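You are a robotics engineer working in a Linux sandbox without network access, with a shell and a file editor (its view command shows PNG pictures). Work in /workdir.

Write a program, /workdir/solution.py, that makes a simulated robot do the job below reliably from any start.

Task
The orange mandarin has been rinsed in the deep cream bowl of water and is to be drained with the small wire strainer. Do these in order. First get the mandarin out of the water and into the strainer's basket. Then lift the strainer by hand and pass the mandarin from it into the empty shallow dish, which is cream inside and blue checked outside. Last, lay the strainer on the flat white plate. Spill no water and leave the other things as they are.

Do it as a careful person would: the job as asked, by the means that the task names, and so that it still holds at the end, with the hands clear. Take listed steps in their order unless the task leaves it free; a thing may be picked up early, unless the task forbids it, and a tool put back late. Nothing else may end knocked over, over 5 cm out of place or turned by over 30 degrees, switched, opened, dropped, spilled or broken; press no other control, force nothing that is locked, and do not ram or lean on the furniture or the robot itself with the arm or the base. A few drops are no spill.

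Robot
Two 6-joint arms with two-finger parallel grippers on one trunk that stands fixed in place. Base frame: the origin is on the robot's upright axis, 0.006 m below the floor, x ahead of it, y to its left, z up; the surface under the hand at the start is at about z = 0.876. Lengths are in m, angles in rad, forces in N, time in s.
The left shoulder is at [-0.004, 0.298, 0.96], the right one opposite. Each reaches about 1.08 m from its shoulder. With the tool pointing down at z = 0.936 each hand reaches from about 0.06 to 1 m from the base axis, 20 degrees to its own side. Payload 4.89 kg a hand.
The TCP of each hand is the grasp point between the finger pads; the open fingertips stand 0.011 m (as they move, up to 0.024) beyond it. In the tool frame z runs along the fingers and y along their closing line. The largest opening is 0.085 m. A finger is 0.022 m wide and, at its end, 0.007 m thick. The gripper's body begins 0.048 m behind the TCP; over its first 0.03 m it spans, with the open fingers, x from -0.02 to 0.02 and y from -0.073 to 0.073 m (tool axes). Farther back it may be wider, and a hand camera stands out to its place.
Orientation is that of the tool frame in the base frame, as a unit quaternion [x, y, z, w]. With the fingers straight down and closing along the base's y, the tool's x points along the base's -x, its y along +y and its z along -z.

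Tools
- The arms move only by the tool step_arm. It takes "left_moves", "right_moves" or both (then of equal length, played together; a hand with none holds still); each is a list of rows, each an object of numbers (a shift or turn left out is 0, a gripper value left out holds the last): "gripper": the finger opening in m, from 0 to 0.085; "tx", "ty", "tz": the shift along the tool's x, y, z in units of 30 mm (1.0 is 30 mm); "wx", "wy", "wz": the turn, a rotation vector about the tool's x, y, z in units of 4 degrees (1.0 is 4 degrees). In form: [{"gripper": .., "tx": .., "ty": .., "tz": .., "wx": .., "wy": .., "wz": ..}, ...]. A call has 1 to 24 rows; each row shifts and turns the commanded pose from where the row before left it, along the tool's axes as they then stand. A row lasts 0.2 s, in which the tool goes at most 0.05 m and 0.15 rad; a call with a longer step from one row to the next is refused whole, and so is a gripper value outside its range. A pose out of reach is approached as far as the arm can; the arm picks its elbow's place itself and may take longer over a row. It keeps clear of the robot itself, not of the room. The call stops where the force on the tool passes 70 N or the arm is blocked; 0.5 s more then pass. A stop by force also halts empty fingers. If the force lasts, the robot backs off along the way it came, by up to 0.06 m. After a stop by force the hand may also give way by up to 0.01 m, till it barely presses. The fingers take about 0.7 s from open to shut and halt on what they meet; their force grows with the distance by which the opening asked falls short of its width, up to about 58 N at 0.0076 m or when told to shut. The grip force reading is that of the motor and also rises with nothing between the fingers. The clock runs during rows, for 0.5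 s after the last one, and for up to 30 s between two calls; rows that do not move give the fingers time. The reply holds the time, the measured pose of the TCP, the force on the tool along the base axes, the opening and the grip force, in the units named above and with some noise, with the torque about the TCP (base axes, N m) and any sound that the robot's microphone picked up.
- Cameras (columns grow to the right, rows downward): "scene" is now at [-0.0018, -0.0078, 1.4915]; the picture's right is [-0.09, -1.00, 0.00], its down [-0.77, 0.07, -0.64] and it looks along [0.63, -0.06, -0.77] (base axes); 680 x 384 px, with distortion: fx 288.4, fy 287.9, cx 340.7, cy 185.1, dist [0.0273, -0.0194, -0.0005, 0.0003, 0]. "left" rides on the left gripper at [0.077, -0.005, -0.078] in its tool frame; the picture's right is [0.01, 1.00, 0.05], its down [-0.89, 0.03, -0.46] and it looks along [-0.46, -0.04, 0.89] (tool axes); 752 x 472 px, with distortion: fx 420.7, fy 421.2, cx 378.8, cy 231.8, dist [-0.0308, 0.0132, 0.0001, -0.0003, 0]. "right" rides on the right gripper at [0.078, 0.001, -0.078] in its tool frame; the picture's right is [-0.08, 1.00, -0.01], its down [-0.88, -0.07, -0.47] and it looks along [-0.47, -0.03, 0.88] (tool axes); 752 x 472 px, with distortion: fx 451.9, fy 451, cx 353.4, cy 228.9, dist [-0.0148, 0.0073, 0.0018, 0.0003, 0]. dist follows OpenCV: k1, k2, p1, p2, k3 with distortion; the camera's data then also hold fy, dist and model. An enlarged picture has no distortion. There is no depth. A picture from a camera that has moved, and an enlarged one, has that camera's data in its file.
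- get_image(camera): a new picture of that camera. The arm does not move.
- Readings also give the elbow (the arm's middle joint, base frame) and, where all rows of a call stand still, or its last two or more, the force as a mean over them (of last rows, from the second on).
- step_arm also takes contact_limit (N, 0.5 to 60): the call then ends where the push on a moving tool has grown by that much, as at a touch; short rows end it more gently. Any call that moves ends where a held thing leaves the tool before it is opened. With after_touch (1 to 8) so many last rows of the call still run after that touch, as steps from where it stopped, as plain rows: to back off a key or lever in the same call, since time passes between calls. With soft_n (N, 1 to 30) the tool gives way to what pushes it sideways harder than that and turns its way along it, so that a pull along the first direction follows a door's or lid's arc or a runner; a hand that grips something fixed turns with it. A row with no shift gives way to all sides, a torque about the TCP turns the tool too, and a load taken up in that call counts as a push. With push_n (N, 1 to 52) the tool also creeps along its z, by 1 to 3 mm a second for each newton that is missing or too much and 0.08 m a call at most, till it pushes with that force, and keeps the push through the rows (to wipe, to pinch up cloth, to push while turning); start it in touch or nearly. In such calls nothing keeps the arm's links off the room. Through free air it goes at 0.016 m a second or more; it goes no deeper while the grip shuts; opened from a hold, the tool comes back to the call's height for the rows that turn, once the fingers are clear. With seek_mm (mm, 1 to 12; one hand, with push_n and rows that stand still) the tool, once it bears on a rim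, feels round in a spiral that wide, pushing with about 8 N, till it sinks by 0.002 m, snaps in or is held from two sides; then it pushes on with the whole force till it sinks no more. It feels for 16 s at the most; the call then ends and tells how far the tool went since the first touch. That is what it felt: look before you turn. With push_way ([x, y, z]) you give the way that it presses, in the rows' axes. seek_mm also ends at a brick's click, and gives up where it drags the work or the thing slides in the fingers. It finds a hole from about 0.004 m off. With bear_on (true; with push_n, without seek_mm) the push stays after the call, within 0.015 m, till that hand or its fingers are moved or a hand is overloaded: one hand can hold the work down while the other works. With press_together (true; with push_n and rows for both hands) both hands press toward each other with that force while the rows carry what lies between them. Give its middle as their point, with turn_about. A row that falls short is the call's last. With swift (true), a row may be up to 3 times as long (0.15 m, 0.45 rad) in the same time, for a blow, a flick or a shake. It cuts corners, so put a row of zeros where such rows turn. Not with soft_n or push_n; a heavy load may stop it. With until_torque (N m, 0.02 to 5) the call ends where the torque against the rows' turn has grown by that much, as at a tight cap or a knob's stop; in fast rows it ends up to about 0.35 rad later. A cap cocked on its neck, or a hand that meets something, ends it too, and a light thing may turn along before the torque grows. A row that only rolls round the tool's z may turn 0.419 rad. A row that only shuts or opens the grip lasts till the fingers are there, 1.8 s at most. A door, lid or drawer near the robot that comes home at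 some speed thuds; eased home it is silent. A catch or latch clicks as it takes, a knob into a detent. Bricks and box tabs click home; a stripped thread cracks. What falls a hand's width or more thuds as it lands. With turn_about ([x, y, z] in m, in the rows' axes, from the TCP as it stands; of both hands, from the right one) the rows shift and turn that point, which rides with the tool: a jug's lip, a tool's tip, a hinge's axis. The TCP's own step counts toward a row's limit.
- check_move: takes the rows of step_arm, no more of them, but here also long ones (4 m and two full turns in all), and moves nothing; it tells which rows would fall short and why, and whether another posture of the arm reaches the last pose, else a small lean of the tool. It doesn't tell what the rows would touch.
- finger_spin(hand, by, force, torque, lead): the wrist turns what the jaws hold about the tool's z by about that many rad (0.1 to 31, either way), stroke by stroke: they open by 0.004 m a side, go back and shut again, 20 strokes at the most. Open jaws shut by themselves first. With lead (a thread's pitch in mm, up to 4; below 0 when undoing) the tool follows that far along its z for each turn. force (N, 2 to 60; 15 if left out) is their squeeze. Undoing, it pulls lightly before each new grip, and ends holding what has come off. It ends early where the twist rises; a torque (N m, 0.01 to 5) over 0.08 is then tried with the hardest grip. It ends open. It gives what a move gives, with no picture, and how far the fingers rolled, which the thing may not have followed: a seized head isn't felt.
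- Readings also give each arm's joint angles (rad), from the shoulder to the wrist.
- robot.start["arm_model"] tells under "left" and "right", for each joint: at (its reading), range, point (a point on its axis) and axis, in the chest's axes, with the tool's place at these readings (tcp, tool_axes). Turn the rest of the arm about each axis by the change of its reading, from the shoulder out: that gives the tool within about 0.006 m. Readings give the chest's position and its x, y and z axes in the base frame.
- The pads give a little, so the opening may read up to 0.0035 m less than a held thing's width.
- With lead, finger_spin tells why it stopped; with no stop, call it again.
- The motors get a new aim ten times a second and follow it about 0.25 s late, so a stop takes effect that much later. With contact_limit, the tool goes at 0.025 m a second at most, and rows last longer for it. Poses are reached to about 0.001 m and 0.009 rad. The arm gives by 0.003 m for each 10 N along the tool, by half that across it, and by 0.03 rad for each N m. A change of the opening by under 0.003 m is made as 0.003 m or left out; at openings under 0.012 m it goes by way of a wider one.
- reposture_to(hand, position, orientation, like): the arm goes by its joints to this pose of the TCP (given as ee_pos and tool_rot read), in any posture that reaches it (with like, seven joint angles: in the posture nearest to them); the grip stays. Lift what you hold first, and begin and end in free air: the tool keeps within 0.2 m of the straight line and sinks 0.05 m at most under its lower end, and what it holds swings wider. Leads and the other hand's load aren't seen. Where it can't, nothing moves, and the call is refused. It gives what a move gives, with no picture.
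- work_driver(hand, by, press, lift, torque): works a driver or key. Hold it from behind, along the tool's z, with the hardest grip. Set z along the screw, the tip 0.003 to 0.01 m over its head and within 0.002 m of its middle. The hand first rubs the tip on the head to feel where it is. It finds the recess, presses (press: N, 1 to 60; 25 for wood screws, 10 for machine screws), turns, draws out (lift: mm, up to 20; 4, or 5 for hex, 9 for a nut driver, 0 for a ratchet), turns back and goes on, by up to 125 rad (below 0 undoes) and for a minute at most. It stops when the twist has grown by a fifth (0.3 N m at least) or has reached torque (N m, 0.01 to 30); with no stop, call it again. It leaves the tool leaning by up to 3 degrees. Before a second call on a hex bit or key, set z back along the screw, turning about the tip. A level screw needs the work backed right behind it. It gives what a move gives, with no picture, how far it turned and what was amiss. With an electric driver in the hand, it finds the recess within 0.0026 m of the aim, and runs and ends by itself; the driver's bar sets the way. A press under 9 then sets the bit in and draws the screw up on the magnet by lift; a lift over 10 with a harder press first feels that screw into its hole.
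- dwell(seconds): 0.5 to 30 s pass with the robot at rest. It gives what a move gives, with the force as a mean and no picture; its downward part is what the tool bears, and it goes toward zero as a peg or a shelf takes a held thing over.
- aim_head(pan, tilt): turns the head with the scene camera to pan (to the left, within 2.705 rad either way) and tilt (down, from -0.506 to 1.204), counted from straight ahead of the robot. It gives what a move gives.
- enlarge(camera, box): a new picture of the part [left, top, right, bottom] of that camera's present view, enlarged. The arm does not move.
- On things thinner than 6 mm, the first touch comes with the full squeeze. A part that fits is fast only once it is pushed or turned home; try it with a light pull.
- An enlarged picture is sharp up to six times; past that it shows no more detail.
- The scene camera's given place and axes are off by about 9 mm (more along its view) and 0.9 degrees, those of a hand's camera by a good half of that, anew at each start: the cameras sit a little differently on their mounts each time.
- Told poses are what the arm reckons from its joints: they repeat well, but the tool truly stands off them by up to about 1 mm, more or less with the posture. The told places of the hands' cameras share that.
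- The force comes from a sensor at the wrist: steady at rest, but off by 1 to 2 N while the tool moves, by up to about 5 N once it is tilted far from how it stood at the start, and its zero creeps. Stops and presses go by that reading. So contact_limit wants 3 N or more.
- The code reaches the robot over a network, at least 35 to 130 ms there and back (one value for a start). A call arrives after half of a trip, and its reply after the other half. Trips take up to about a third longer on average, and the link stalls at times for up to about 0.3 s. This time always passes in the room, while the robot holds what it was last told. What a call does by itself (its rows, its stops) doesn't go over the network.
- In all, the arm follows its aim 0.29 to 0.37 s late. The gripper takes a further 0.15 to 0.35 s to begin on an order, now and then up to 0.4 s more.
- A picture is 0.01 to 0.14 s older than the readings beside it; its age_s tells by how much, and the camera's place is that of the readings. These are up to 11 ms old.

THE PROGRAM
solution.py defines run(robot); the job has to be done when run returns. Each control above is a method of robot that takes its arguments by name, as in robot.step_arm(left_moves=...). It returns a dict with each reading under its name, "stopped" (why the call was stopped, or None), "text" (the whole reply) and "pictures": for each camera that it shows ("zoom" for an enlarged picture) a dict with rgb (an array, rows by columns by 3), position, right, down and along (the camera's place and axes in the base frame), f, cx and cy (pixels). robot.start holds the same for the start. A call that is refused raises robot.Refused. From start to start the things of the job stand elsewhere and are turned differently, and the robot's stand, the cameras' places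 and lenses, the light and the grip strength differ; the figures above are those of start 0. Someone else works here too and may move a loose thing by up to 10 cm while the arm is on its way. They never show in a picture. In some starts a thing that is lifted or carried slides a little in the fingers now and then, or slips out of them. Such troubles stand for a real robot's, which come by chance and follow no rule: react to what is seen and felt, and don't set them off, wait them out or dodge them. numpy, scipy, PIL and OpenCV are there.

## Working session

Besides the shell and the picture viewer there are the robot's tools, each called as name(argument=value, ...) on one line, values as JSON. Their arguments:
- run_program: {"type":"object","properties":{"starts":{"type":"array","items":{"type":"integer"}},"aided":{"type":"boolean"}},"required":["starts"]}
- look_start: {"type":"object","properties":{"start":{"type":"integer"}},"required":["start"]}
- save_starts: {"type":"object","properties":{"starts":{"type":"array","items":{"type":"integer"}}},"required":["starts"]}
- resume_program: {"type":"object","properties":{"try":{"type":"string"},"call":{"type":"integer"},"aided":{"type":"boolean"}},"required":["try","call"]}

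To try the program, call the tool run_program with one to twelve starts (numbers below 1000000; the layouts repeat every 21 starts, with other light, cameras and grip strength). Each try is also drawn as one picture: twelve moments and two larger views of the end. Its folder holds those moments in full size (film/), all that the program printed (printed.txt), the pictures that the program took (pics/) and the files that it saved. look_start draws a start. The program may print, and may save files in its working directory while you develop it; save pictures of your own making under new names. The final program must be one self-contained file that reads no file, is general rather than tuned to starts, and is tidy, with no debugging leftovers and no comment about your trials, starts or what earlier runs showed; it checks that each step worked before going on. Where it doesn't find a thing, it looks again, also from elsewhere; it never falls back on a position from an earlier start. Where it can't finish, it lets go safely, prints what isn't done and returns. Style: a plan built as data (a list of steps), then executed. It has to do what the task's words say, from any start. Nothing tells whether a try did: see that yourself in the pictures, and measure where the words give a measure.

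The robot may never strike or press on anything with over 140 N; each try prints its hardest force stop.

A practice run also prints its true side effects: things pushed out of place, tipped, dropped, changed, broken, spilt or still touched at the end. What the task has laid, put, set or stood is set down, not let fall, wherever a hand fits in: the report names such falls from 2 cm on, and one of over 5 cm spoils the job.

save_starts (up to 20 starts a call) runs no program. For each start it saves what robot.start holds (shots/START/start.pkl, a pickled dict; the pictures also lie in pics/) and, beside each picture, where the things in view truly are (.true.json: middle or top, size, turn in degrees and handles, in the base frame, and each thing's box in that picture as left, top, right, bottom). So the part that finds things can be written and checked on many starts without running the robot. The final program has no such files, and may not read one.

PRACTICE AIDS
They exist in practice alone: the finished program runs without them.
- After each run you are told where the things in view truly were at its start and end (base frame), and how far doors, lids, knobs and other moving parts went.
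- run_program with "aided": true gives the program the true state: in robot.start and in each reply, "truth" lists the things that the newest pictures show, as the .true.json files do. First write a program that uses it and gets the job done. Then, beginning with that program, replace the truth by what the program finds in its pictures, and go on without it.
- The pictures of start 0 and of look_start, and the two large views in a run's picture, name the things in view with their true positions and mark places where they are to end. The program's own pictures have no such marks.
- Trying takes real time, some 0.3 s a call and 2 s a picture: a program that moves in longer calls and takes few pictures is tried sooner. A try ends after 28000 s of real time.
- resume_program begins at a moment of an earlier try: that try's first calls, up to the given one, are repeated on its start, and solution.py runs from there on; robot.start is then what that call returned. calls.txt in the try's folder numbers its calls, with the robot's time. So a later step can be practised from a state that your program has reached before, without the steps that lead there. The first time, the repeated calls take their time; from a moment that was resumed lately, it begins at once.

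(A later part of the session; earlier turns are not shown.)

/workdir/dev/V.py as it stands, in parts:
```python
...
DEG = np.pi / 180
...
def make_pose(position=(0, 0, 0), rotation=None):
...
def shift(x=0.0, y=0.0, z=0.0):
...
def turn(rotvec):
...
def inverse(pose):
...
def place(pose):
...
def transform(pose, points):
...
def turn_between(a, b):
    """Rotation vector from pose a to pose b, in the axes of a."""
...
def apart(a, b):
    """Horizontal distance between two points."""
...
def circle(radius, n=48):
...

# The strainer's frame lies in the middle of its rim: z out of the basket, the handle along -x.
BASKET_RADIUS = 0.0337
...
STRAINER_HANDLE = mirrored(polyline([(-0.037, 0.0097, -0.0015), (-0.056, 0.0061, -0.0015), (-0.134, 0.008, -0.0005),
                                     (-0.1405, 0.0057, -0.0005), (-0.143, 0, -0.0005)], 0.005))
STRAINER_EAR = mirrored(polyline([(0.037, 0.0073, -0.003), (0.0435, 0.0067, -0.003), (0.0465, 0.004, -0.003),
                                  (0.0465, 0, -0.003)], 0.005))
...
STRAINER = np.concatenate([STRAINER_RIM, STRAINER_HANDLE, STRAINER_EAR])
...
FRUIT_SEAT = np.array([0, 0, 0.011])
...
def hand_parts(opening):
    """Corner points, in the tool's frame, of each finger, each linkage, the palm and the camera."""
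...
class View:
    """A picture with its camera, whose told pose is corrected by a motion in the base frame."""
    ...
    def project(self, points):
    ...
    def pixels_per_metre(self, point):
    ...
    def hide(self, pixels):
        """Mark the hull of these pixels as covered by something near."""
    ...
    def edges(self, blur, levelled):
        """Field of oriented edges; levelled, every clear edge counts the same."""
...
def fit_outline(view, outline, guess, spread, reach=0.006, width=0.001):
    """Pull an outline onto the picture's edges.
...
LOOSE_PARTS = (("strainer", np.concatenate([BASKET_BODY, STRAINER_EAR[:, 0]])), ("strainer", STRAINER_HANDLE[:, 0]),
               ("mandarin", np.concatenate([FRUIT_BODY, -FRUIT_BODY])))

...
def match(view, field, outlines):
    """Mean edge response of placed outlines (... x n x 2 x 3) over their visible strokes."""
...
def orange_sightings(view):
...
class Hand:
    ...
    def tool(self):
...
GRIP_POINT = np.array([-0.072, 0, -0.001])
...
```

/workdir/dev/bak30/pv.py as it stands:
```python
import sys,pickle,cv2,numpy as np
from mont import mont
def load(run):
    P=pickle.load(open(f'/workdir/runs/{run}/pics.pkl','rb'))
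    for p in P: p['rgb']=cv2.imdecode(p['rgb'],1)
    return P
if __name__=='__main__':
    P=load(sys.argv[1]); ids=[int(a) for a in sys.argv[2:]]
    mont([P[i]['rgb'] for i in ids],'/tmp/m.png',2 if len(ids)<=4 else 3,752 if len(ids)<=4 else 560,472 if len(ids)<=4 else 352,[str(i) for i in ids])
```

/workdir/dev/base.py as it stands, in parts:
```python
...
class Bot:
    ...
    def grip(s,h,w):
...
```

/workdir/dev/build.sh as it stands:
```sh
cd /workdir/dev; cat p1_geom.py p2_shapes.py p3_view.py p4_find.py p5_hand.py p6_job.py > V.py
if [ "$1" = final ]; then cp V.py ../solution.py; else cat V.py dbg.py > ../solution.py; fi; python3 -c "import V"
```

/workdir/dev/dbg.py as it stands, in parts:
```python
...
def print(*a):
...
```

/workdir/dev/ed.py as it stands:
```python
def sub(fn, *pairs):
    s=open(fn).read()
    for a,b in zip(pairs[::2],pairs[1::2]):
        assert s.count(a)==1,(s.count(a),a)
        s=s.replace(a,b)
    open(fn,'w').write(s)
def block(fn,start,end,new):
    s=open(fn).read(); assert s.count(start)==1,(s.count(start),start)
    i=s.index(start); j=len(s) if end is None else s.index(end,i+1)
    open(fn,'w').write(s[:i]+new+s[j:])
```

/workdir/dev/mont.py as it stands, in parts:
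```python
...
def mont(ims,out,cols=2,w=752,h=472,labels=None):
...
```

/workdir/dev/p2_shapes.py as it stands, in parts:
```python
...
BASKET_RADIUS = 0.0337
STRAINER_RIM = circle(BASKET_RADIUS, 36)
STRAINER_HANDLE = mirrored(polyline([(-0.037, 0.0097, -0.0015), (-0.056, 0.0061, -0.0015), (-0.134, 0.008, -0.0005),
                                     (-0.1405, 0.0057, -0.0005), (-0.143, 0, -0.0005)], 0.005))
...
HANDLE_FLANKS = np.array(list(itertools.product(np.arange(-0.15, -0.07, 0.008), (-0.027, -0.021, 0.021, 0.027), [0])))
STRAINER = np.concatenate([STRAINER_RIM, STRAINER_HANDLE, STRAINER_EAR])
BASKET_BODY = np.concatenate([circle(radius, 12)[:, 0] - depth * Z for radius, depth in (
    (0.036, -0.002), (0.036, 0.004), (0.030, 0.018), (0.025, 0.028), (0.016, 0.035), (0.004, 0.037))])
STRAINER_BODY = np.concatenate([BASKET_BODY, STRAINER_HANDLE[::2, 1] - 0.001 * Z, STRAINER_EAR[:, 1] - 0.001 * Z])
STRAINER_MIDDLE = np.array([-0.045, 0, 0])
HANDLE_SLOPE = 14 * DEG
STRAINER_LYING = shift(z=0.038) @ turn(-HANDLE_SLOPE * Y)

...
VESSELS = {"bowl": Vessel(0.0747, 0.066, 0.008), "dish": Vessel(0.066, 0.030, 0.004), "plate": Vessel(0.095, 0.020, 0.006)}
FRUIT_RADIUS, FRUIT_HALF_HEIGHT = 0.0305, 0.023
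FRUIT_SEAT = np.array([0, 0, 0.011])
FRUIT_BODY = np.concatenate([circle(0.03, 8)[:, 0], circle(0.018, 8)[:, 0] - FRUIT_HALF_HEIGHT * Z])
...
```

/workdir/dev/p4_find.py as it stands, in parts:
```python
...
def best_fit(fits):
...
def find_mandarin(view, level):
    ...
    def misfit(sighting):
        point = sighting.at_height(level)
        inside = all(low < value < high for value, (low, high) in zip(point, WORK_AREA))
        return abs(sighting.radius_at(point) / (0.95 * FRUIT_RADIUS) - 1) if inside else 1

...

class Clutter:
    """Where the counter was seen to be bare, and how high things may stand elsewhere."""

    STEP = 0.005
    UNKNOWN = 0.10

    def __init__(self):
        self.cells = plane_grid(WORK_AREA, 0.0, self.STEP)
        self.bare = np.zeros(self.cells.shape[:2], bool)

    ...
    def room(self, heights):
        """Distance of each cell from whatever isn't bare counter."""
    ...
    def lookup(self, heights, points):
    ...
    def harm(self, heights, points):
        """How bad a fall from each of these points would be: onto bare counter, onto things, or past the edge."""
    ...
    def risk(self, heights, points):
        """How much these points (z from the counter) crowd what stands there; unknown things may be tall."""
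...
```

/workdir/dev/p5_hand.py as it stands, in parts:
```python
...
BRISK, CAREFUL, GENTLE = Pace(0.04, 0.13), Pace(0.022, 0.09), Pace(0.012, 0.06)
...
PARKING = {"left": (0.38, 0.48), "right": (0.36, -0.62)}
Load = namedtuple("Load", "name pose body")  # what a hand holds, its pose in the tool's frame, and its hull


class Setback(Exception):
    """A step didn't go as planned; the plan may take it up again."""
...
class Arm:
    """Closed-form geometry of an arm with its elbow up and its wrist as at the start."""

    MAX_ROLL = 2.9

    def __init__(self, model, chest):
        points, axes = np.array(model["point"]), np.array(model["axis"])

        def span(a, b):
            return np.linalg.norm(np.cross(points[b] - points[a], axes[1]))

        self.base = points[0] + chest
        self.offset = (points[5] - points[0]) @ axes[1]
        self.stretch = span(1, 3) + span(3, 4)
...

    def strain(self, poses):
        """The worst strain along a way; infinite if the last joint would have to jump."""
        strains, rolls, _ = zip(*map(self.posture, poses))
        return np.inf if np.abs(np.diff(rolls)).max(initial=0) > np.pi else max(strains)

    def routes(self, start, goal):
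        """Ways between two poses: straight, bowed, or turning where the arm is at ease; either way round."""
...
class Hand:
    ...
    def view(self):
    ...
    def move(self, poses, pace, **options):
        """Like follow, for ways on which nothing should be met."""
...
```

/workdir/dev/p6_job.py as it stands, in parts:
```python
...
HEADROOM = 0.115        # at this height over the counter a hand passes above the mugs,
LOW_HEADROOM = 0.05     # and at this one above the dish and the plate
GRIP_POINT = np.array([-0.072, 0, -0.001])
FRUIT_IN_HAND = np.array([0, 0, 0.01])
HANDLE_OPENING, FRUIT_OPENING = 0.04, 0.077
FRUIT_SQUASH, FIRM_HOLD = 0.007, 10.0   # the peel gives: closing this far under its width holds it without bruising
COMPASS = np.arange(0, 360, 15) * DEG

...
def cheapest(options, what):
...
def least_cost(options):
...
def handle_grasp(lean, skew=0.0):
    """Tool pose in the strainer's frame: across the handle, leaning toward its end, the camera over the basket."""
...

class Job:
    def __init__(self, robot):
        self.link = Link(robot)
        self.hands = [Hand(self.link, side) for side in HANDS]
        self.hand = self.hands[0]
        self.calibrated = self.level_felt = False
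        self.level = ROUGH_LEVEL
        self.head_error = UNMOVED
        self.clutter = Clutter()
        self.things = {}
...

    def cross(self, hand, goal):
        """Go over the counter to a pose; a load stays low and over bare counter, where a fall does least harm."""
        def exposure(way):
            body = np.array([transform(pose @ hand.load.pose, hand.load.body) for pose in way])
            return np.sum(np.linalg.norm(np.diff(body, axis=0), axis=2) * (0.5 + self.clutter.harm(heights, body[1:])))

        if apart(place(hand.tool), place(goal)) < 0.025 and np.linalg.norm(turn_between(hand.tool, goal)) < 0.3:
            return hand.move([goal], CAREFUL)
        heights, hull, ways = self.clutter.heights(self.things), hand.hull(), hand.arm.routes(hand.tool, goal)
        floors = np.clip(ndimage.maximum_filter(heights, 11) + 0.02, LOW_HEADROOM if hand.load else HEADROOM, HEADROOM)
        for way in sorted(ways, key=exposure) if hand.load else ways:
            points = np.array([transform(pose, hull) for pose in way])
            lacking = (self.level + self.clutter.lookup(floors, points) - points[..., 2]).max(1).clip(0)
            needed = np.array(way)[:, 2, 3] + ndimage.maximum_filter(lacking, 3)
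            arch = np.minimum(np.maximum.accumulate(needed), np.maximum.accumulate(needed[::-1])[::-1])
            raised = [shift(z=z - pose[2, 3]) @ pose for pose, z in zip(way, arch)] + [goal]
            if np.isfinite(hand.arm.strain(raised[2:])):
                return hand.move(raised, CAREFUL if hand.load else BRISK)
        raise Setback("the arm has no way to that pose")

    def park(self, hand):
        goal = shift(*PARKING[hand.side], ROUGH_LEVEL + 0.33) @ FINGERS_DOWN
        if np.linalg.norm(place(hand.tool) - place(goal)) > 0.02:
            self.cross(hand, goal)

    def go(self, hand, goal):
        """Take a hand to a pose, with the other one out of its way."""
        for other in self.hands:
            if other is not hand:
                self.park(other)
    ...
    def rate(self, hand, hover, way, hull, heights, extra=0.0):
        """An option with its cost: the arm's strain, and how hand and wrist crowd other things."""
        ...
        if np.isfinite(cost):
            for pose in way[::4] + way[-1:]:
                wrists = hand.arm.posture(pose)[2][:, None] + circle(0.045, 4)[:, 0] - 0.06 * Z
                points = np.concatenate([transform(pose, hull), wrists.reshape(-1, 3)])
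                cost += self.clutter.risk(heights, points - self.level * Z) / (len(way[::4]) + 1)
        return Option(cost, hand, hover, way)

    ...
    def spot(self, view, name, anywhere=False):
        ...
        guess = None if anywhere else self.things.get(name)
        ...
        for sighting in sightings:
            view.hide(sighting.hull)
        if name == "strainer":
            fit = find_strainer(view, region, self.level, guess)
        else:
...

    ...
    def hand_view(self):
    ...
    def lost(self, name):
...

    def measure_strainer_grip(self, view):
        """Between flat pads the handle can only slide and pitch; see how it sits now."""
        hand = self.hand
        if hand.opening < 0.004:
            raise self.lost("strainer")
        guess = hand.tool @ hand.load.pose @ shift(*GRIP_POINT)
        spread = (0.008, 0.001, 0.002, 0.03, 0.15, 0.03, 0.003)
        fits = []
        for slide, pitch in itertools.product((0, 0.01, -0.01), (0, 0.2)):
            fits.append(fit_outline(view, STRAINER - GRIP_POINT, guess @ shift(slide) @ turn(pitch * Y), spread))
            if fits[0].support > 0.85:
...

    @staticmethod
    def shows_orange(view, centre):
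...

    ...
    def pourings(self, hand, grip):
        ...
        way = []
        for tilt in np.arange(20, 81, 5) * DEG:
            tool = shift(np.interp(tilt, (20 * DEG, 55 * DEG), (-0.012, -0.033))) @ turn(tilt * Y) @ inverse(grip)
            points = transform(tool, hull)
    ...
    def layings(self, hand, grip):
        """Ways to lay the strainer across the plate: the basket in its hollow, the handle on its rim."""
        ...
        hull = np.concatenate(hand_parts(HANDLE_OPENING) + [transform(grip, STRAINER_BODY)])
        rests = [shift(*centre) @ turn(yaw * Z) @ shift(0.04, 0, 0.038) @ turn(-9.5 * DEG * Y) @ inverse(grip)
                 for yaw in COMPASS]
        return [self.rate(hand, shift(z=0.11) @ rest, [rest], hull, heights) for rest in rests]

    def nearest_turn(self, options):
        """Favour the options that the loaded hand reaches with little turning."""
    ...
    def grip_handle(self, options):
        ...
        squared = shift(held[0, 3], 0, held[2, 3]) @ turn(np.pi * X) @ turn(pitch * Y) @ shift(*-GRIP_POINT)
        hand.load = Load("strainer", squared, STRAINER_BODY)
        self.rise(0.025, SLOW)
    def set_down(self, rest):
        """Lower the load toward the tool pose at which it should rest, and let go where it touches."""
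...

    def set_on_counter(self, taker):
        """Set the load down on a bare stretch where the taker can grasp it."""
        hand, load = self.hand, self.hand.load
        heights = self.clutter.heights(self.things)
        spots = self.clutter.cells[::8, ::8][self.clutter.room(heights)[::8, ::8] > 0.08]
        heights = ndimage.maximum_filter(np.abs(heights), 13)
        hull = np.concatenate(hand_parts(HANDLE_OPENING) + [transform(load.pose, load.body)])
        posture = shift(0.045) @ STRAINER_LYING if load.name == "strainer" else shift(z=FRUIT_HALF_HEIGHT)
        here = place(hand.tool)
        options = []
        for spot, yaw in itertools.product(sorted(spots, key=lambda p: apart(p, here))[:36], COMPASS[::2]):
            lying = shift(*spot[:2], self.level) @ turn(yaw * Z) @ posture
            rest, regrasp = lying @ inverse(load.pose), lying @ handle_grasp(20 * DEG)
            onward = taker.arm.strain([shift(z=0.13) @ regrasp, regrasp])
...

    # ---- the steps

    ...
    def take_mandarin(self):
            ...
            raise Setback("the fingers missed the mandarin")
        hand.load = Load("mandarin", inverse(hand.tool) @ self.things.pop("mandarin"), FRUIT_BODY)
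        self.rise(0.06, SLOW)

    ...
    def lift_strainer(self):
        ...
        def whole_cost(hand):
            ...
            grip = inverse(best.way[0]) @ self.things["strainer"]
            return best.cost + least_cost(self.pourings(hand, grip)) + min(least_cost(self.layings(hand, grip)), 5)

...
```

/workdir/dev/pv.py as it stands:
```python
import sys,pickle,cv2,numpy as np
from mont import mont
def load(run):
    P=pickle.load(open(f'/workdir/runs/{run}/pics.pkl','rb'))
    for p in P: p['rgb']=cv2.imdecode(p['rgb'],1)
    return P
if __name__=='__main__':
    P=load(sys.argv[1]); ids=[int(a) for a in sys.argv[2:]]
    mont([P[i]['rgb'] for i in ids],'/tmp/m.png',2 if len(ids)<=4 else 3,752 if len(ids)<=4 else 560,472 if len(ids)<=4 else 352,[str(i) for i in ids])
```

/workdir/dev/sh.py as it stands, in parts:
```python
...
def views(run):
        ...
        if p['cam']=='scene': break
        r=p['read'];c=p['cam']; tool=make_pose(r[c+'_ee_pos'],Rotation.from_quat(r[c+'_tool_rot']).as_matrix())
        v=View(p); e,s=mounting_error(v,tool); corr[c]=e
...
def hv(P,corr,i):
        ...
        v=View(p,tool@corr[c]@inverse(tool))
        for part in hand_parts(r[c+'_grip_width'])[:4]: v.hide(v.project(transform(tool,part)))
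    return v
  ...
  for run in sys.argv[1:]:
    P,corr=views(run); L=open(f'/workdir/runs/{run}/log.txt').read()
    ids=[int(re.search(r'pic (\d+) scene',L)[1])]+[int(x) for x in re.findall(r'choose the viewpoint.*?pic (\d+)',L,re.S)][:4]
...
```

View /workdir/runs/033_start1026/film.png

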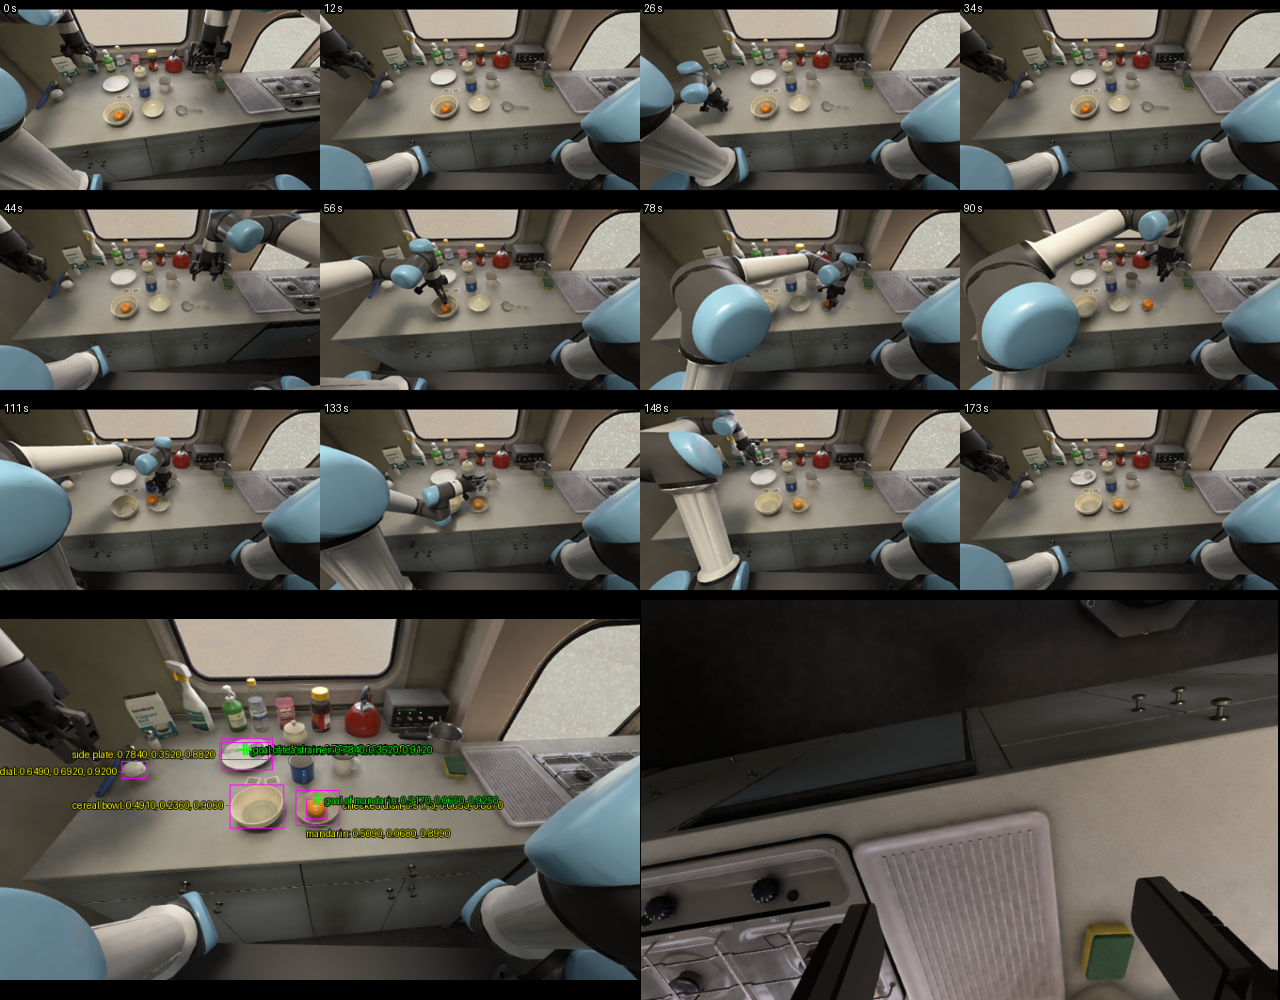

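```bash
cd /workdir/dev; cat > gp_data.py <<'E'
from sh import *
import glob
out=[]
for d in sorted(glob.glob('/workdir/runs/03[023]_*')):
    run=d.split('/')[-1]
    if run=='030_start1018': continue
    P,corr=views(run); L=open(d+'/log.txt').read(); last=None
    for m in re.finditer(r'pic (\d+) \w+\n  grip strainer \[(.*?)\] \[(.*?)\]',L):
        p=P[int(m[1])];c=p['cam'];r=p['read']; tool=make_pose(r[c+'_ee_pos'],Rotation.from_quat(r[c+'_tool_rot']).as_matrix())
        if last is not None and np.abs(tool-last).max()<2e-3: continue
        last=tool; s=p['T']['strainer']; full=np.linalg.norm(np.subtract(s['centre'],p['T']['mandarin']['centre']))<.06
        lean=np.degrees(np.arctan2(tool[2,0],-tool[2,2]))
        true=lean+(s['tilt']-11.3 if s['tilt']>7 or 7<lean-float(m[3].split()[0])<11.5 else -s['tilt']-11.3)
        q=dict(p); q['rgb']=cv2.imencode('.png',p['rgb'])[1]
        out.append(dict(run=run,i=int(m[1]),p=q,tool=tool,err=corr[c],w=r[c+'_grip_width'],est=float(m[3].split()[0]),pos=np.array(m[2].split(),float)/1e3,true=true,full=full,tilt=s['tilt']))
pickle.dump(out,open('gp.pkl','wb'))
cur=None
for o in out:
    if o['run']!=cur: cur=o['run']; print(); print(cur[9:],end=': ')
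    print('%s%.0f/%.0f'%('*' if o['full'] else '',o['est'],o['true']),end=' ')
E
python3 gp_data.py
```

```text
1008: *17/18 *14/23 *14/24 *14/23 18/23 18/17 7/10 7/9 7/9 
1009: *10/17 *10/22 *10/22 *10/22 23/22 23/19 6/6 6/10 7/10 
1010: *12/17 *12/23 *12/23 *12/23 18/23 18/26 22/26 
1011: *13/20 *13/25 *13/25 22/25 22/17 5/8 5/10 5/11 
1012: *12/18 *15/27 *15/26 27/31 27/23 6/7 7/17 7/16 
1013: *22/36 *15/19 *15/25 *15/24 19/24 7/5 10/10 
1014: *26/25 *24/24 *24/24 24/24 24/27 24/27 
1015: *13/18 *13/24 *13/24 *13/23 14/23 14/11 7/8 11/-2 11/12 
1016: *12/19 *18/30 *18/30 *18/30 26/30 29/34 6/7 6/13 6/13 
1017: *15/18 *13/23 *13/23 *13/23 18/23 18/18 19/19 19/22 19/21 
1019: *18/19 *18/28 *19/28 *19/28 19/30 33/37 34/38 
1003: *14/18 *14/23 *14/23 *14/23 20/23 22/16 6/3 10/12 10/15 10/14 
1018: *15/18 *15/24 *15/23 22/24 22/24 6/5 11/-0 
1021: *-2/8 *-2/13 *-2/13 9/15 17/4 
1022: *5/13 *5/17 *5/18 8/17 11/18 9/12 9/11 
1023: *15/17 *15/22 *15/21 15/22 15/22 
1024: *20/20 *20/25 *16/25 22/25 22/19 5/6 5/10 
1025: *13/18 *13/24 *13/23 22/26 25/26 4/10 4/12 
1026: *3/11 *3/14 *3/15 *3/14 6/14 6/14 6/14 
1027: *13/19 *13/26 *13/25 20/25 20/19 10/8 16/1 
1028: *9/15 *9/20 *9/22 14/22 14/12 18/24 21/28 21/28 
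1029: *14/17 *18/28 *15/27 22/27 22/19 6/8 10/16 10/17 
1030: *26/19 *20/24 *14/23 14/23 17/24 3/7 1/11 
1031: *16/17 *16/22 *14/22 14/22 14/25 
1032: *16/17 *16/22 *14/21 21/22 21/22 5/5 6/9 
1033: *12/18 *12/23 *12/23 20/23 20/32 5/8 0/-3 0/10 
1034: *12/19 *12/24 *12/24 20/24 20/17 7/8 7/12 11/-1 
1035: *15/19 *15/23 *15/23 20/23 20/25 
1036: *12/17 *12/22 *12/22 18/22 18/16 3/8 38/53 
```

```bash
cd /workdir/dev; cat > gp.py <<'E'
from sh import *
D=pickle.load(open('gp.pkl','rb'))
def getview(o):
    p=dict(o['p']);p['rgb']=cv2.imdecode(p['rgb'],1);tool=o['tool']
    v=View(p,tool@o['err']@inverse(tool))
    for part in hand_parts(o['w'])[:4]: v.hide(v.project(transform(tool,part)))
    return v
def gripat(o,pitch):
    est=make_pose(o['pos'])@turn(np.pi*X)@turn(o['est']*DEG*Y)@shift(*GRIP_POINT)
    return o['tool']@shift(est[0,3],0,est[2,3])@turn(np.pi*X)@turn(pitch*DEG*Y)
def pitch(o,pose): return Rotation.from_matrix((turn(np.pi*X)@inverse(o['tool'])@pose)[:3,:3]).as_euler('YZX')[0]/DEG
if __name__=='__main__':
    ims=[];lab=[]
    for run,k in (('1026',1),('1026',4),('1031',1),('1036',-1)):
        o=[o for o in D if o['run'].endswith(run)][k]; v=getview(o); im=np.uint8(v.rgb).copy()
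        for pit,col in ((o['est'],(255,0,0)),(o['true'],(0,255,0))):
            for q in v.project(transform(gripat(o,pit),(STRAINER-GRIP_POINT)[:,0])): cv2.circle(im,(int(q[0]),int(q[1])),2,col,-1)
        ims.append(im);lab.append('%s est %.0f true %.0f'%(run,o['est'],o['true']))
    mont(ims,'/tmp/m.png',2,752,472,lab)
E
python3 gp.py
```

```text
(no output)
```

View /tmp/m.png

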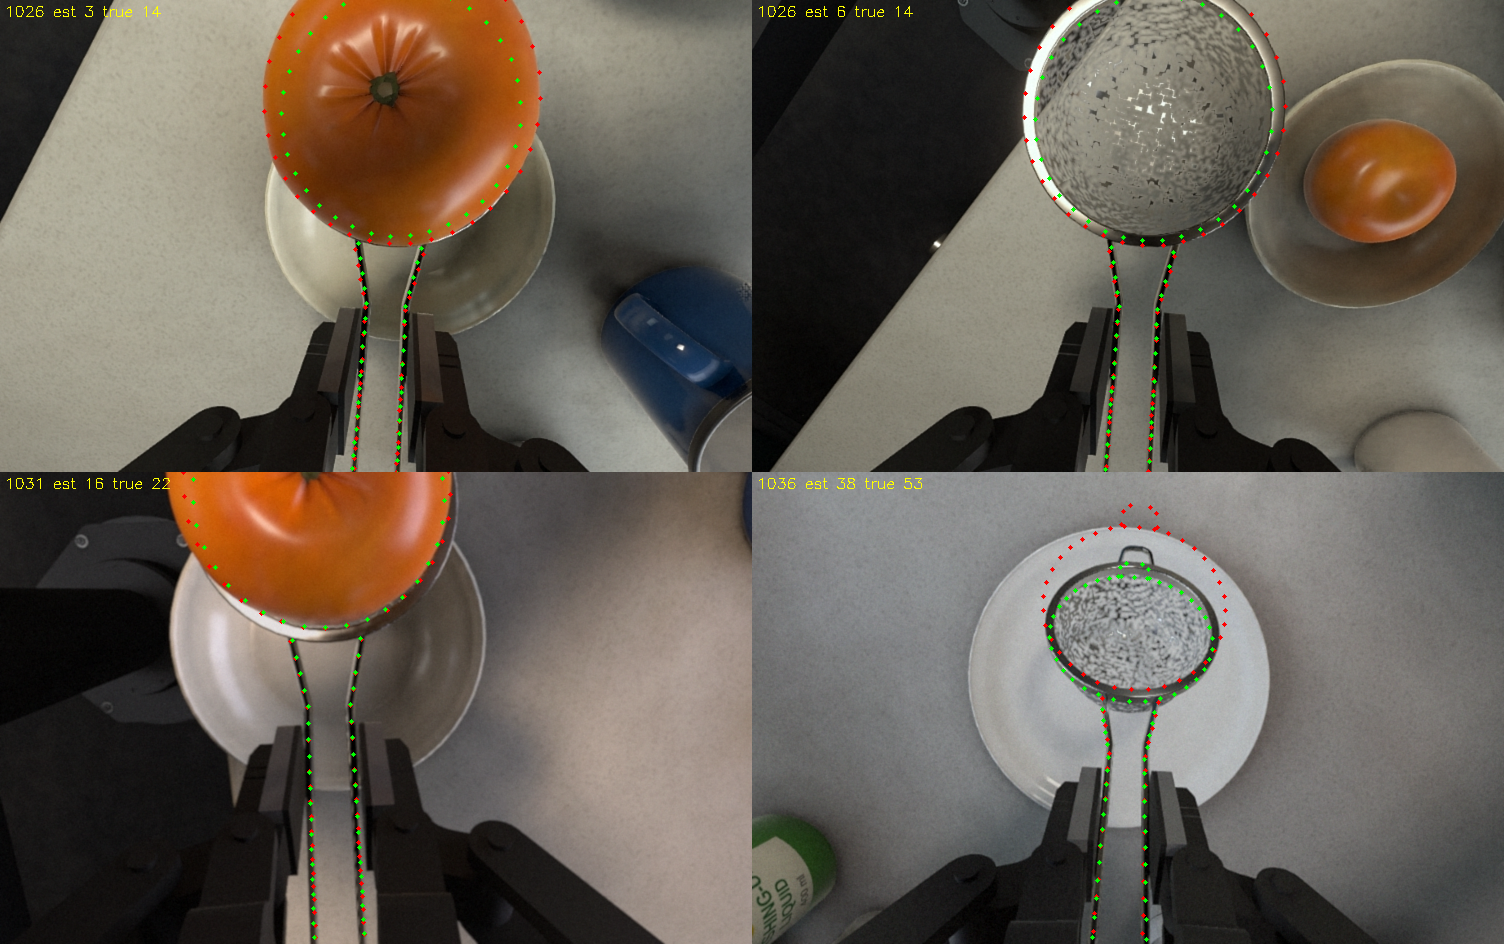

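```bash
cd /workdir/dev; cat > gp2.py <<'E'
from gp import *
import time
CLOSE=np.concatenate([circle(0.0318,36),circle(0.0356,36),STRAINER_HANDLE,STRAINER_EAR])
cur=None;E={0:[],1:[]};t0=time.time()
for o in D:
    if o['run']!=cur: cur=o['run']; print(); print(cur[9:],end=': ')
    v=getview(o); nominal=21 if o['true']>15 or o['full'] else 6
    pivot=gripat(o,nominal)
    if o['full']:
        cs=[transform(inverse(pivot),s.origin+s.ray*0.031/s.sine) for s in orange_sightings(v)]
        arm=FRUIT_SEAT-GRIP_POINT
        if not cs: print('*--',end=' '); continue
        c=cs[0]; d=np.arctan2(arm[2],arm[0])-np.arctan2(c[2],c[0]); sl=np.linalg.norm(c)-np.linalg.norm(arm)
        print('*%.0f/%.0f(%.0f)'%(nominal+d/DEG,o['true'],sl*1e3),end=' '); E[1].append(nominal+d/DEG-o['true'])
    else:
        poses=[pivot@turn(p*Y)@shift(s) for p,s in itertools.product(np.arange(-24,76,3)*DEG,np.arange(-0.02,0.0201,0.002))]
        field=v.edges(0.0008*v.pixels_per_metre(place(pivot)),levelled=True)
        sc=match(v,field,np.array([transform(p,CLOSE-GRIP_POINT) for p in poses]))
        f=fit_outline(v,CLOSE-GRIP_POINT,poses[sc.argmax()],(0.004,0.001,0.002,0.03,0.08,0.03,0.003),0.003,0.0006)
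        print('%.0f/%.0f:%.0f'%(pitch(o,f.pose),o['true'],f.support*100),end=' '); E[0].append(pitch(o,f.pose)-o['true'])
print(time.time()-t0)
for k in E: print(k,np.percentile(E[k],[0,10,50,90,100]).round(1))
E
python3 gp2.py
```

```text
1008: *19/18(-1) *19/23(-1) *19/24(-1) *21/23(-2) 17/23:70 15/17:90 3/10:82 2/9:82 2/9:85 
1009: *17/17(-1) *17/22(-2) *17/22(-2) *18/22(-2) 21/22:91 21/19:82 4/6:82 5/10:88 3/10:92 
1010: *21/17(-0) *18/23(-0) *18/23(-1) *19/23(-2) 16/23:90 17/26:87 16/26:88 
1011: *19/20(-1) *19/25(-2) *19/25(-2) 18/25:76 19/17:90 5/8:85 5/10:91 5/11:91 
1012: *17/18(-1) *20/27(-1) *21/26(-1) 25/31:93 26/23:89 4/7:88 10/17:94 10/16:82 
1013: *34/36(0) *21/19(-1) *20/25(-1) *22/24(-3) 20/24:83 1/5:85 3/10:91 
1014: *18/25(-1) *18/24(-2) *18/24(-2) 20/24:93 23/27:89 23/27:87 
1015: *18/18(-0) *17/24(-0) *17/24(-1) *20/23(-1) 17/23:92 17/11:92 8/8:77 7/-2:78 4/12:78 
1016: *18/19(-0) *23/30(-3) *23/30(-2) *23/30(-3) 24/30:86 28/34:91 5/7:80 8/13:91 8/13:92 
1017: *21/18(4) *20/23(-2) *20/23(-1) *21/23(-3) 19/23:88 18/18:91 15/19:72 16/22:89 15/21:90 
1019: *16/19(-0) *20/28(-0) *20/28(3) *21/28(2) 24/30:75 32/37:95 32/38:91 
1003: *20/18(-1) *21/23(-3) *21/23(-3) *21/23(-3) 19/23:74 19/16:83 2/3:86 5/12:87 9/15:86 8/14:89 
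1018: *21/18(-2) *20/24(-3) *21/23(-3) 17/24:90 20/24:84 6/5:66 5/-0:87 
1021: *7/8(1) *7/13(1) *7/13(0) 11/15:77 13/4:87 
1022: *11/13(-0) *11/17(-0) *12/18(-1) 12/17:91 13/18:90 5/12:82 4/11:86 
1023: *18/17(3) *19/22(2) *20/21(2) 15/22:90 18/22:93 
1024: *23/20(-0) *24/25(-1) *23/25(2) 19/25:70 20/19:89 4/6:76 4/10:77 
1025: *21/18(-2) *20/24(-3) *21/23(-3) 20/26:93 21/26:85 8/10:84 7/12:87 
1026: *10/11(-0) *10/14(0) *11/15(0) *10/14(-0) 9/14:86 10/14:90 10/14:92 
1027: *18/19(-1) *20/26(-2) *20/25(-2) 19/25:90 22/19:90 6/8:82 9/1:78 
1028: *15/15(-2) *15/20(-2) *17/22(-2) 19/22:79 18/12:95 20/24:89 23/28:88 24/28:88 
1029: *16/17(-0) *19/28(4) *21/27(-2) 23/27:79 23/19:82 8/8:86 13/16:93 13/17:93 
1030: *19/19(1) *18/24(1) *18/23(3) 17/23:90 17/24:83 5/7:86 5/11:88 
1031: *19/17(-0) *14/22(1) *16/22(4) 18/22:87 21/25:85 
1032: *18/17(2) *71/22(88) *19/21(-2) 19/22:76 18/22:82 5/5:79 4/9:84 
1033: *19/18(-1) *18/23(-2) *19/23(-2) 18/23:87 17/32:81 5/8:86 5/-3:86 6/10:87 
1034: *19/19(-1) *19/24(-1) *19/24(-2) 20/24:89 18/17:82 5/8:85 6/12:87 6/-1:88 
1035: *22/19(-2) *21/23(-2) *22/23(-2) 19/23:91 19/25:81 
1036: *65/17(90) *17/22(-1) *18/22(-1) 19/22:85 17/16:80 6/8:90 51/53:81 22.300937175750732
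0 [-14.3  -6.8  -4.3   2.5   9.3]
1 [-8.9 -6.6 -3.5  2.1 49.8]
```

```bash
cd /workdir/dev; cat > /tmp/e.py <<'E'
import sys; sys.path.insert(0,'/workdir/dev')
from ed import *
sub('p2_shapes.py','''STRAINER = np.concatenate([STRAINER_RIM, STRAINER_HANDLE, STRAINER_EAR])
''','''STRAINER = np.concatenate([circle(BASKET_RADIUS, 36), STRAINER_HANDLE, STRAINER_EAR])
STRAINER_CLOSE_UP = np.concatenate([circle(BASKET_RADIUS - 0.002, 36), circle(BASKET_RADIUS + 0.002, 36),
                                    STRAINER_HANDLE, STRAINER_EAR])
''','''STRAINER_RIM = circle(BASKET_RADIUS, 36)
''','','''HANDLE_SLOPE = 14 * DEG
''','''GRIP_POINT = np.array([-0.072, 0, -0.001])
# Where the basket would swing to if the handle turned between the pads.
BASKET_DROOP = np.concatenate([transform(turn(angle * DEG * Y), BASKET_BODY - GRIP_POINT) + GRIP_POINT for angle in (30, 60)])
HANDLE_SLOPE = 14 * DEG
''','FRUIT_RADIUS, FRUIT_HALF_HEIGHT = 0.0305, 0.023','FRUIT_RADIUS, FRUIT_HALF_HEIGHT = 0.031, 0.023')
sub('p4_find.py','(0.95 * FRUIT_RADIUS)','(0.935 * FRUIT_RADIUS)','''class Clutter:
''','''def find_held_strainer(view, guess):
    """Pose of a strainer between flat pads, where it can only pitch and slide; None if it can't be told."""
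    def slid(pitch, slide):
        return pivot @ turn(pitch * Y) @ shift(slide)

    pivot, lever, outline = guess @ shift(*GRIP_POINT), FRUIT_SEAT - GRIP_POINT, STRAINER_CLOSE_UP - GRIP_POINT
    for sighting in orange_sightings(view):
        # A mandarin in the basket hides the rim, but shows as well where the basket is.
        fruit = transform(inverse(pivot), sighting.origin + sighting.ray * FRUIT_RADIUS / sighting.sine)
        pitch = np.arctan2(lever[2], lever[0]) - np.arctan2(fruit[2], fruit[0])
        slide = np.linalg.norm(fruit) - np.linalg.norm(lever)
        if abs(pitch) < 55 * DEG and abs(slide) < 0.02 and abs(fruit[1]) < 0.01:
            return slid(pitch, slide) @ shift(*-GRIP_POINT)
        view.hide(sighting.hull)
    poses = list(itertools.starmap(slid, itertools.product(np.arange(-42, 79, 3) * DEG, np.arange(-0.02, 0.021, 0.002))))
    field = view.edges(0.0008 * view.pixels_per_metre(place(pivot)), levelled=True)
    best = poses[match(view, field, np.array([transform(pose, outline) for pose in poses])).argmax()]
    fit = best_fit([fit_outline(view, outline, best, (0.004, 0.001, 0.002, 0.03, 0.08, 0.03, 0.003), 0.003, 0.0006)])
    return fit.pose @ shift(*-GRIP_POINT) if fit else None


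class Clutter:
''')
sub('p4_find.py','''        view.hide(sighting.hull)
    poses = list(''','''    poses = list(''')
sub('p5_hand.py','''Load = namedtuple("Load", "name pose body")  # what a hand holds, its pose in the tool's frame, and its hull
''','''# What a hand holds: its pose in the tool's frame, its hull, and its hull should it slide down in the fingers.
Load = namedtuple("Load", "name pose body droop")
''','''    def strain(self, poses):''','''    def underside(self, tool):
        """Points just under the wrist's joints."""
        return (self.posture(tool)[2][:, None] + self.UNDER_JOINT).reshape(-1, 3)

    def strain(self, poses):''','''    MAX_ROLL = 2.9
''','''    MAX_ROLL = 2.9
    UNDER_JOINT = circle(0.05, 8)[:, 0] - 0.08 * Z
''')
block('p6_job.py','    def measure_strainer_grip(self, view):','    @staticmethod','''    def measure_strainer_grip(self, view):
        hand = self.hand
        if hand.opening < 0.004:
            raise self.lost("strainer")
        guess = hand.tool @ hand.load.pose
        pose = find_held_strainer(view, guess)
        if pose is not None and np.linalg.norm(place(pose) - place(guess)) > 0.007:
            hand.load = hand.load._replace(pose=inverse(hand.tool) @ pose)

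''')
block('p6_job.py','    def cross(self, hand, goal):','    def park(self, hand):','''    def cross(self, hand, goal):
        """Go over the counter to a pose; a load stays low and over bare counter, where a fall does least harm."""
        def swept(way, points):
            return np.array([transform(pose, points) for pose in way])

        def exposure(way):
            body = swept(way, transform(load.pose, load.body))
            return np.sum(np.linalg.norm(np.diff(body, axis=0), axis=2) * (0.5 + self.clutter.harm(heights, body[1:])))

        def lacking(points, floors):
            return (self.level + self.clutter.lookup(floors, points) - points[..., 2]).max(1).clip(0)

        if apart(place(hand.tool), place(goal)) < 0.025 and np.linalg.norm(turn_between(hand.tool, goal)) < 0.3:
            return hand.move([goal], CAREFUL)
        load, heights, ways = hand.load, self.clutter.heights(self.things), hand.arm.routes(hand.tool, goal)
        floors = np.clip(ndimage.maximum_filter(heights, 11) + 0.02, LOW_HEADROOM if load else HEADROOM, HEADROOM)
        for way in sorted(ways, key=exposure) if load else ways:
            lift = lacking(swept(way, hand.hull()), floors)
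            if load:
                tall = np.where(heights > LOW_HEADROOM, heights, -1)
                lift = np.maximum(lift, lacking(swept(way, transform(load.pose, load.droop)), tall))
            needed = np.array(way)[:, 2, 3] + ndimage.maximum_filter(lift, 3)
            arch = np.minimum(np.maximum.accumulate(needed), np.maximum.accumulate(needed[::-1])[::-1])
            raised = [shift(z=z - pose[2, 3]) @ pose for pose, z in zip(way, arch)] + [goal]
            if np.isfinite(hand.arm.strain(raised[2:])):
                return hand.move(raised, CAREFUL if load else BRISK)
        raise Setback("the arm has no way to that pose")

''')
block('p6_job.py','    def set_on_counter(self, taker):','    # ---- the steps','''    def set_on_counter(self, taker):
        """Set the load down on a bare stretch where the taker can grasp it, planning anew if it slides on the way."""
        hand = self.hand
        for _ in range(3):
            load = hand.load
            option = cheapest(self.nearest_turn(self.counter_rests(hand, taker)), "a bare stretch of the counter")
            self.go(hand, option.hover)
            self.hand_view()
            if hand.load is load:
                break
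        self.set_down(option.way[0])

''')
sub('p6_job.py','''GRIP_POINT = np.array([-0.072, 0, -0.001])
''','','FRUIT_SQUASH, FIRM_HOLD = 0.007','FRUIT_SQUASH, FIRM_HOLD = 0.008',
'''class Job:
''','''def resting_tool(lying, grip):
    """Tool pose at which a thing held at grip lies so, except for a droop that the hand can't lean far enough to undo."""
    return lying @ turn(max(0, np.arctan2(grip[2, 0], grip[0, 0]) - 35 * DEG) * Y) @ inverse(grip)


class Job:
''','''            for pose in way[::4] + way[-1:]:
                wrists = hand.arm.posture(pose)[2][:, None] + circle(0.045, 4)[:, 0] - 0.06 * Z
                points = np.concatenate([transform(pose, hull), wrists.reshape(-1, 3)])
                cost += self.clutter.risk(heights, points - self.level * Z) / (len(way[::4]) + 1)
''','''            bodies = (np.concatenate([transform(pose, hull), hand.arm.underside(pose)]) for pose in way[::3])
            cost += max(self.clutter.risk(heights, body - self.level * Z) for body in bodies)
''','''        rests = [shift(*centre) @ turn(yaw * Z) @ shift(0.04, 0, 0.038) @ turn(-9.5 * DEG * Y) @ inverse(grip)
                 for yaw in COMPASS]
        return [self.rate(hand, shift(z=0.11) @ rest, [rest], hull, heights) for rest in rests]
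''','''        rests = [resting_tool(shift(*centre) @ turn(yaw * Z) @ shift(0.04, 0, 0.038) @ turn(-9.5 * DEG * Y), grip)
                 for yaw in COMPASS]
        return [self.rate(hand, shift(z=0.09) @ rest, [rest], hull, heights) for rest in rests]

    def counter_rests(self, hand, taker):
        """Ways to set the load down on the counter, near by, so that the taker can grasp it."""
        load, here, heights = hand.load, place(hand.tool), self.clutter.heights(self.things)
        spots = self.clutter.cells[::8, ::8][self.clutter.room(heights)[::8, ::8] > 0.08]
        heights = ndimage.maximum_filter(np.abs(heights), 13)
        hull = np.concatenate(hand_parts(HANDLE_OPENING) + [transform(load.pose, load.body)])
        posture = shift(*-STRAINER_MIDDLE) @ STRAINER_LYING if load.name == "strainer" else shift(z=FRUIT_HALF_HEIGHT)
        options = []
        for spot, yaw in itertools.product(sorted(spots, key=lambda p: apart(p, here))[:36], COMPASS[::2]):
            lying = shift(*spot[:2], self.level) @ turn(yaw * Z) @ posture
            rest, regrasp = resting_tool(lying, load.pose), lying @ handle_grasp(20 * DEG)
            onward = taker.arm.strain([shift(z=0.13) @ regrasp, regrasp])
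            options.append(self.rate(hand, shift(z=0.06) @ rest, [rest], hull, heights, 2 * onward + 3 * apart(spot, here)))
        return options
''','''Load("strainer", squared, STRAINER_BODY)''','''Load("strainer", squared, STRAINER_BODY, BASKET_DROOP)''',
'''        hand.load = Load("mandarin", inverse(hand.tool) @ self.things.pop("mandarin"), FRUIT_BODY)
''','''        held = shift(*place(inverse(hand.tool) @ self.things.pop("mandarin"))) @ turn(np.pi * X)
        hand.load = Load("mandarin", held, FRUIT_BODY, FRUIT_BODY - 0.02 * Z)
''','min(least_cost(self.layings(hand, grip)), 5)','min(least_cost(self.layings(hand, grip)), HANDOVER_COST)',
'else 3\n','else HANDOVER_COST\n','''COMPASS = ''','''HANDOVER_COST = 3.0     # what passing the strainer to the other hand counts against strain and crowding
COMPASS = ''','(-0.012, -0.033)','(-0.012, -0.038)','np.arange(20, 81, 5)','np.arange(25, 86, 5)','(20 * DEG, 55 * DEG)','(25 * DEG, 60 * DEG)')
E
python3 /tmp/e.py && bash build.sh
```

```text
(no output)
```

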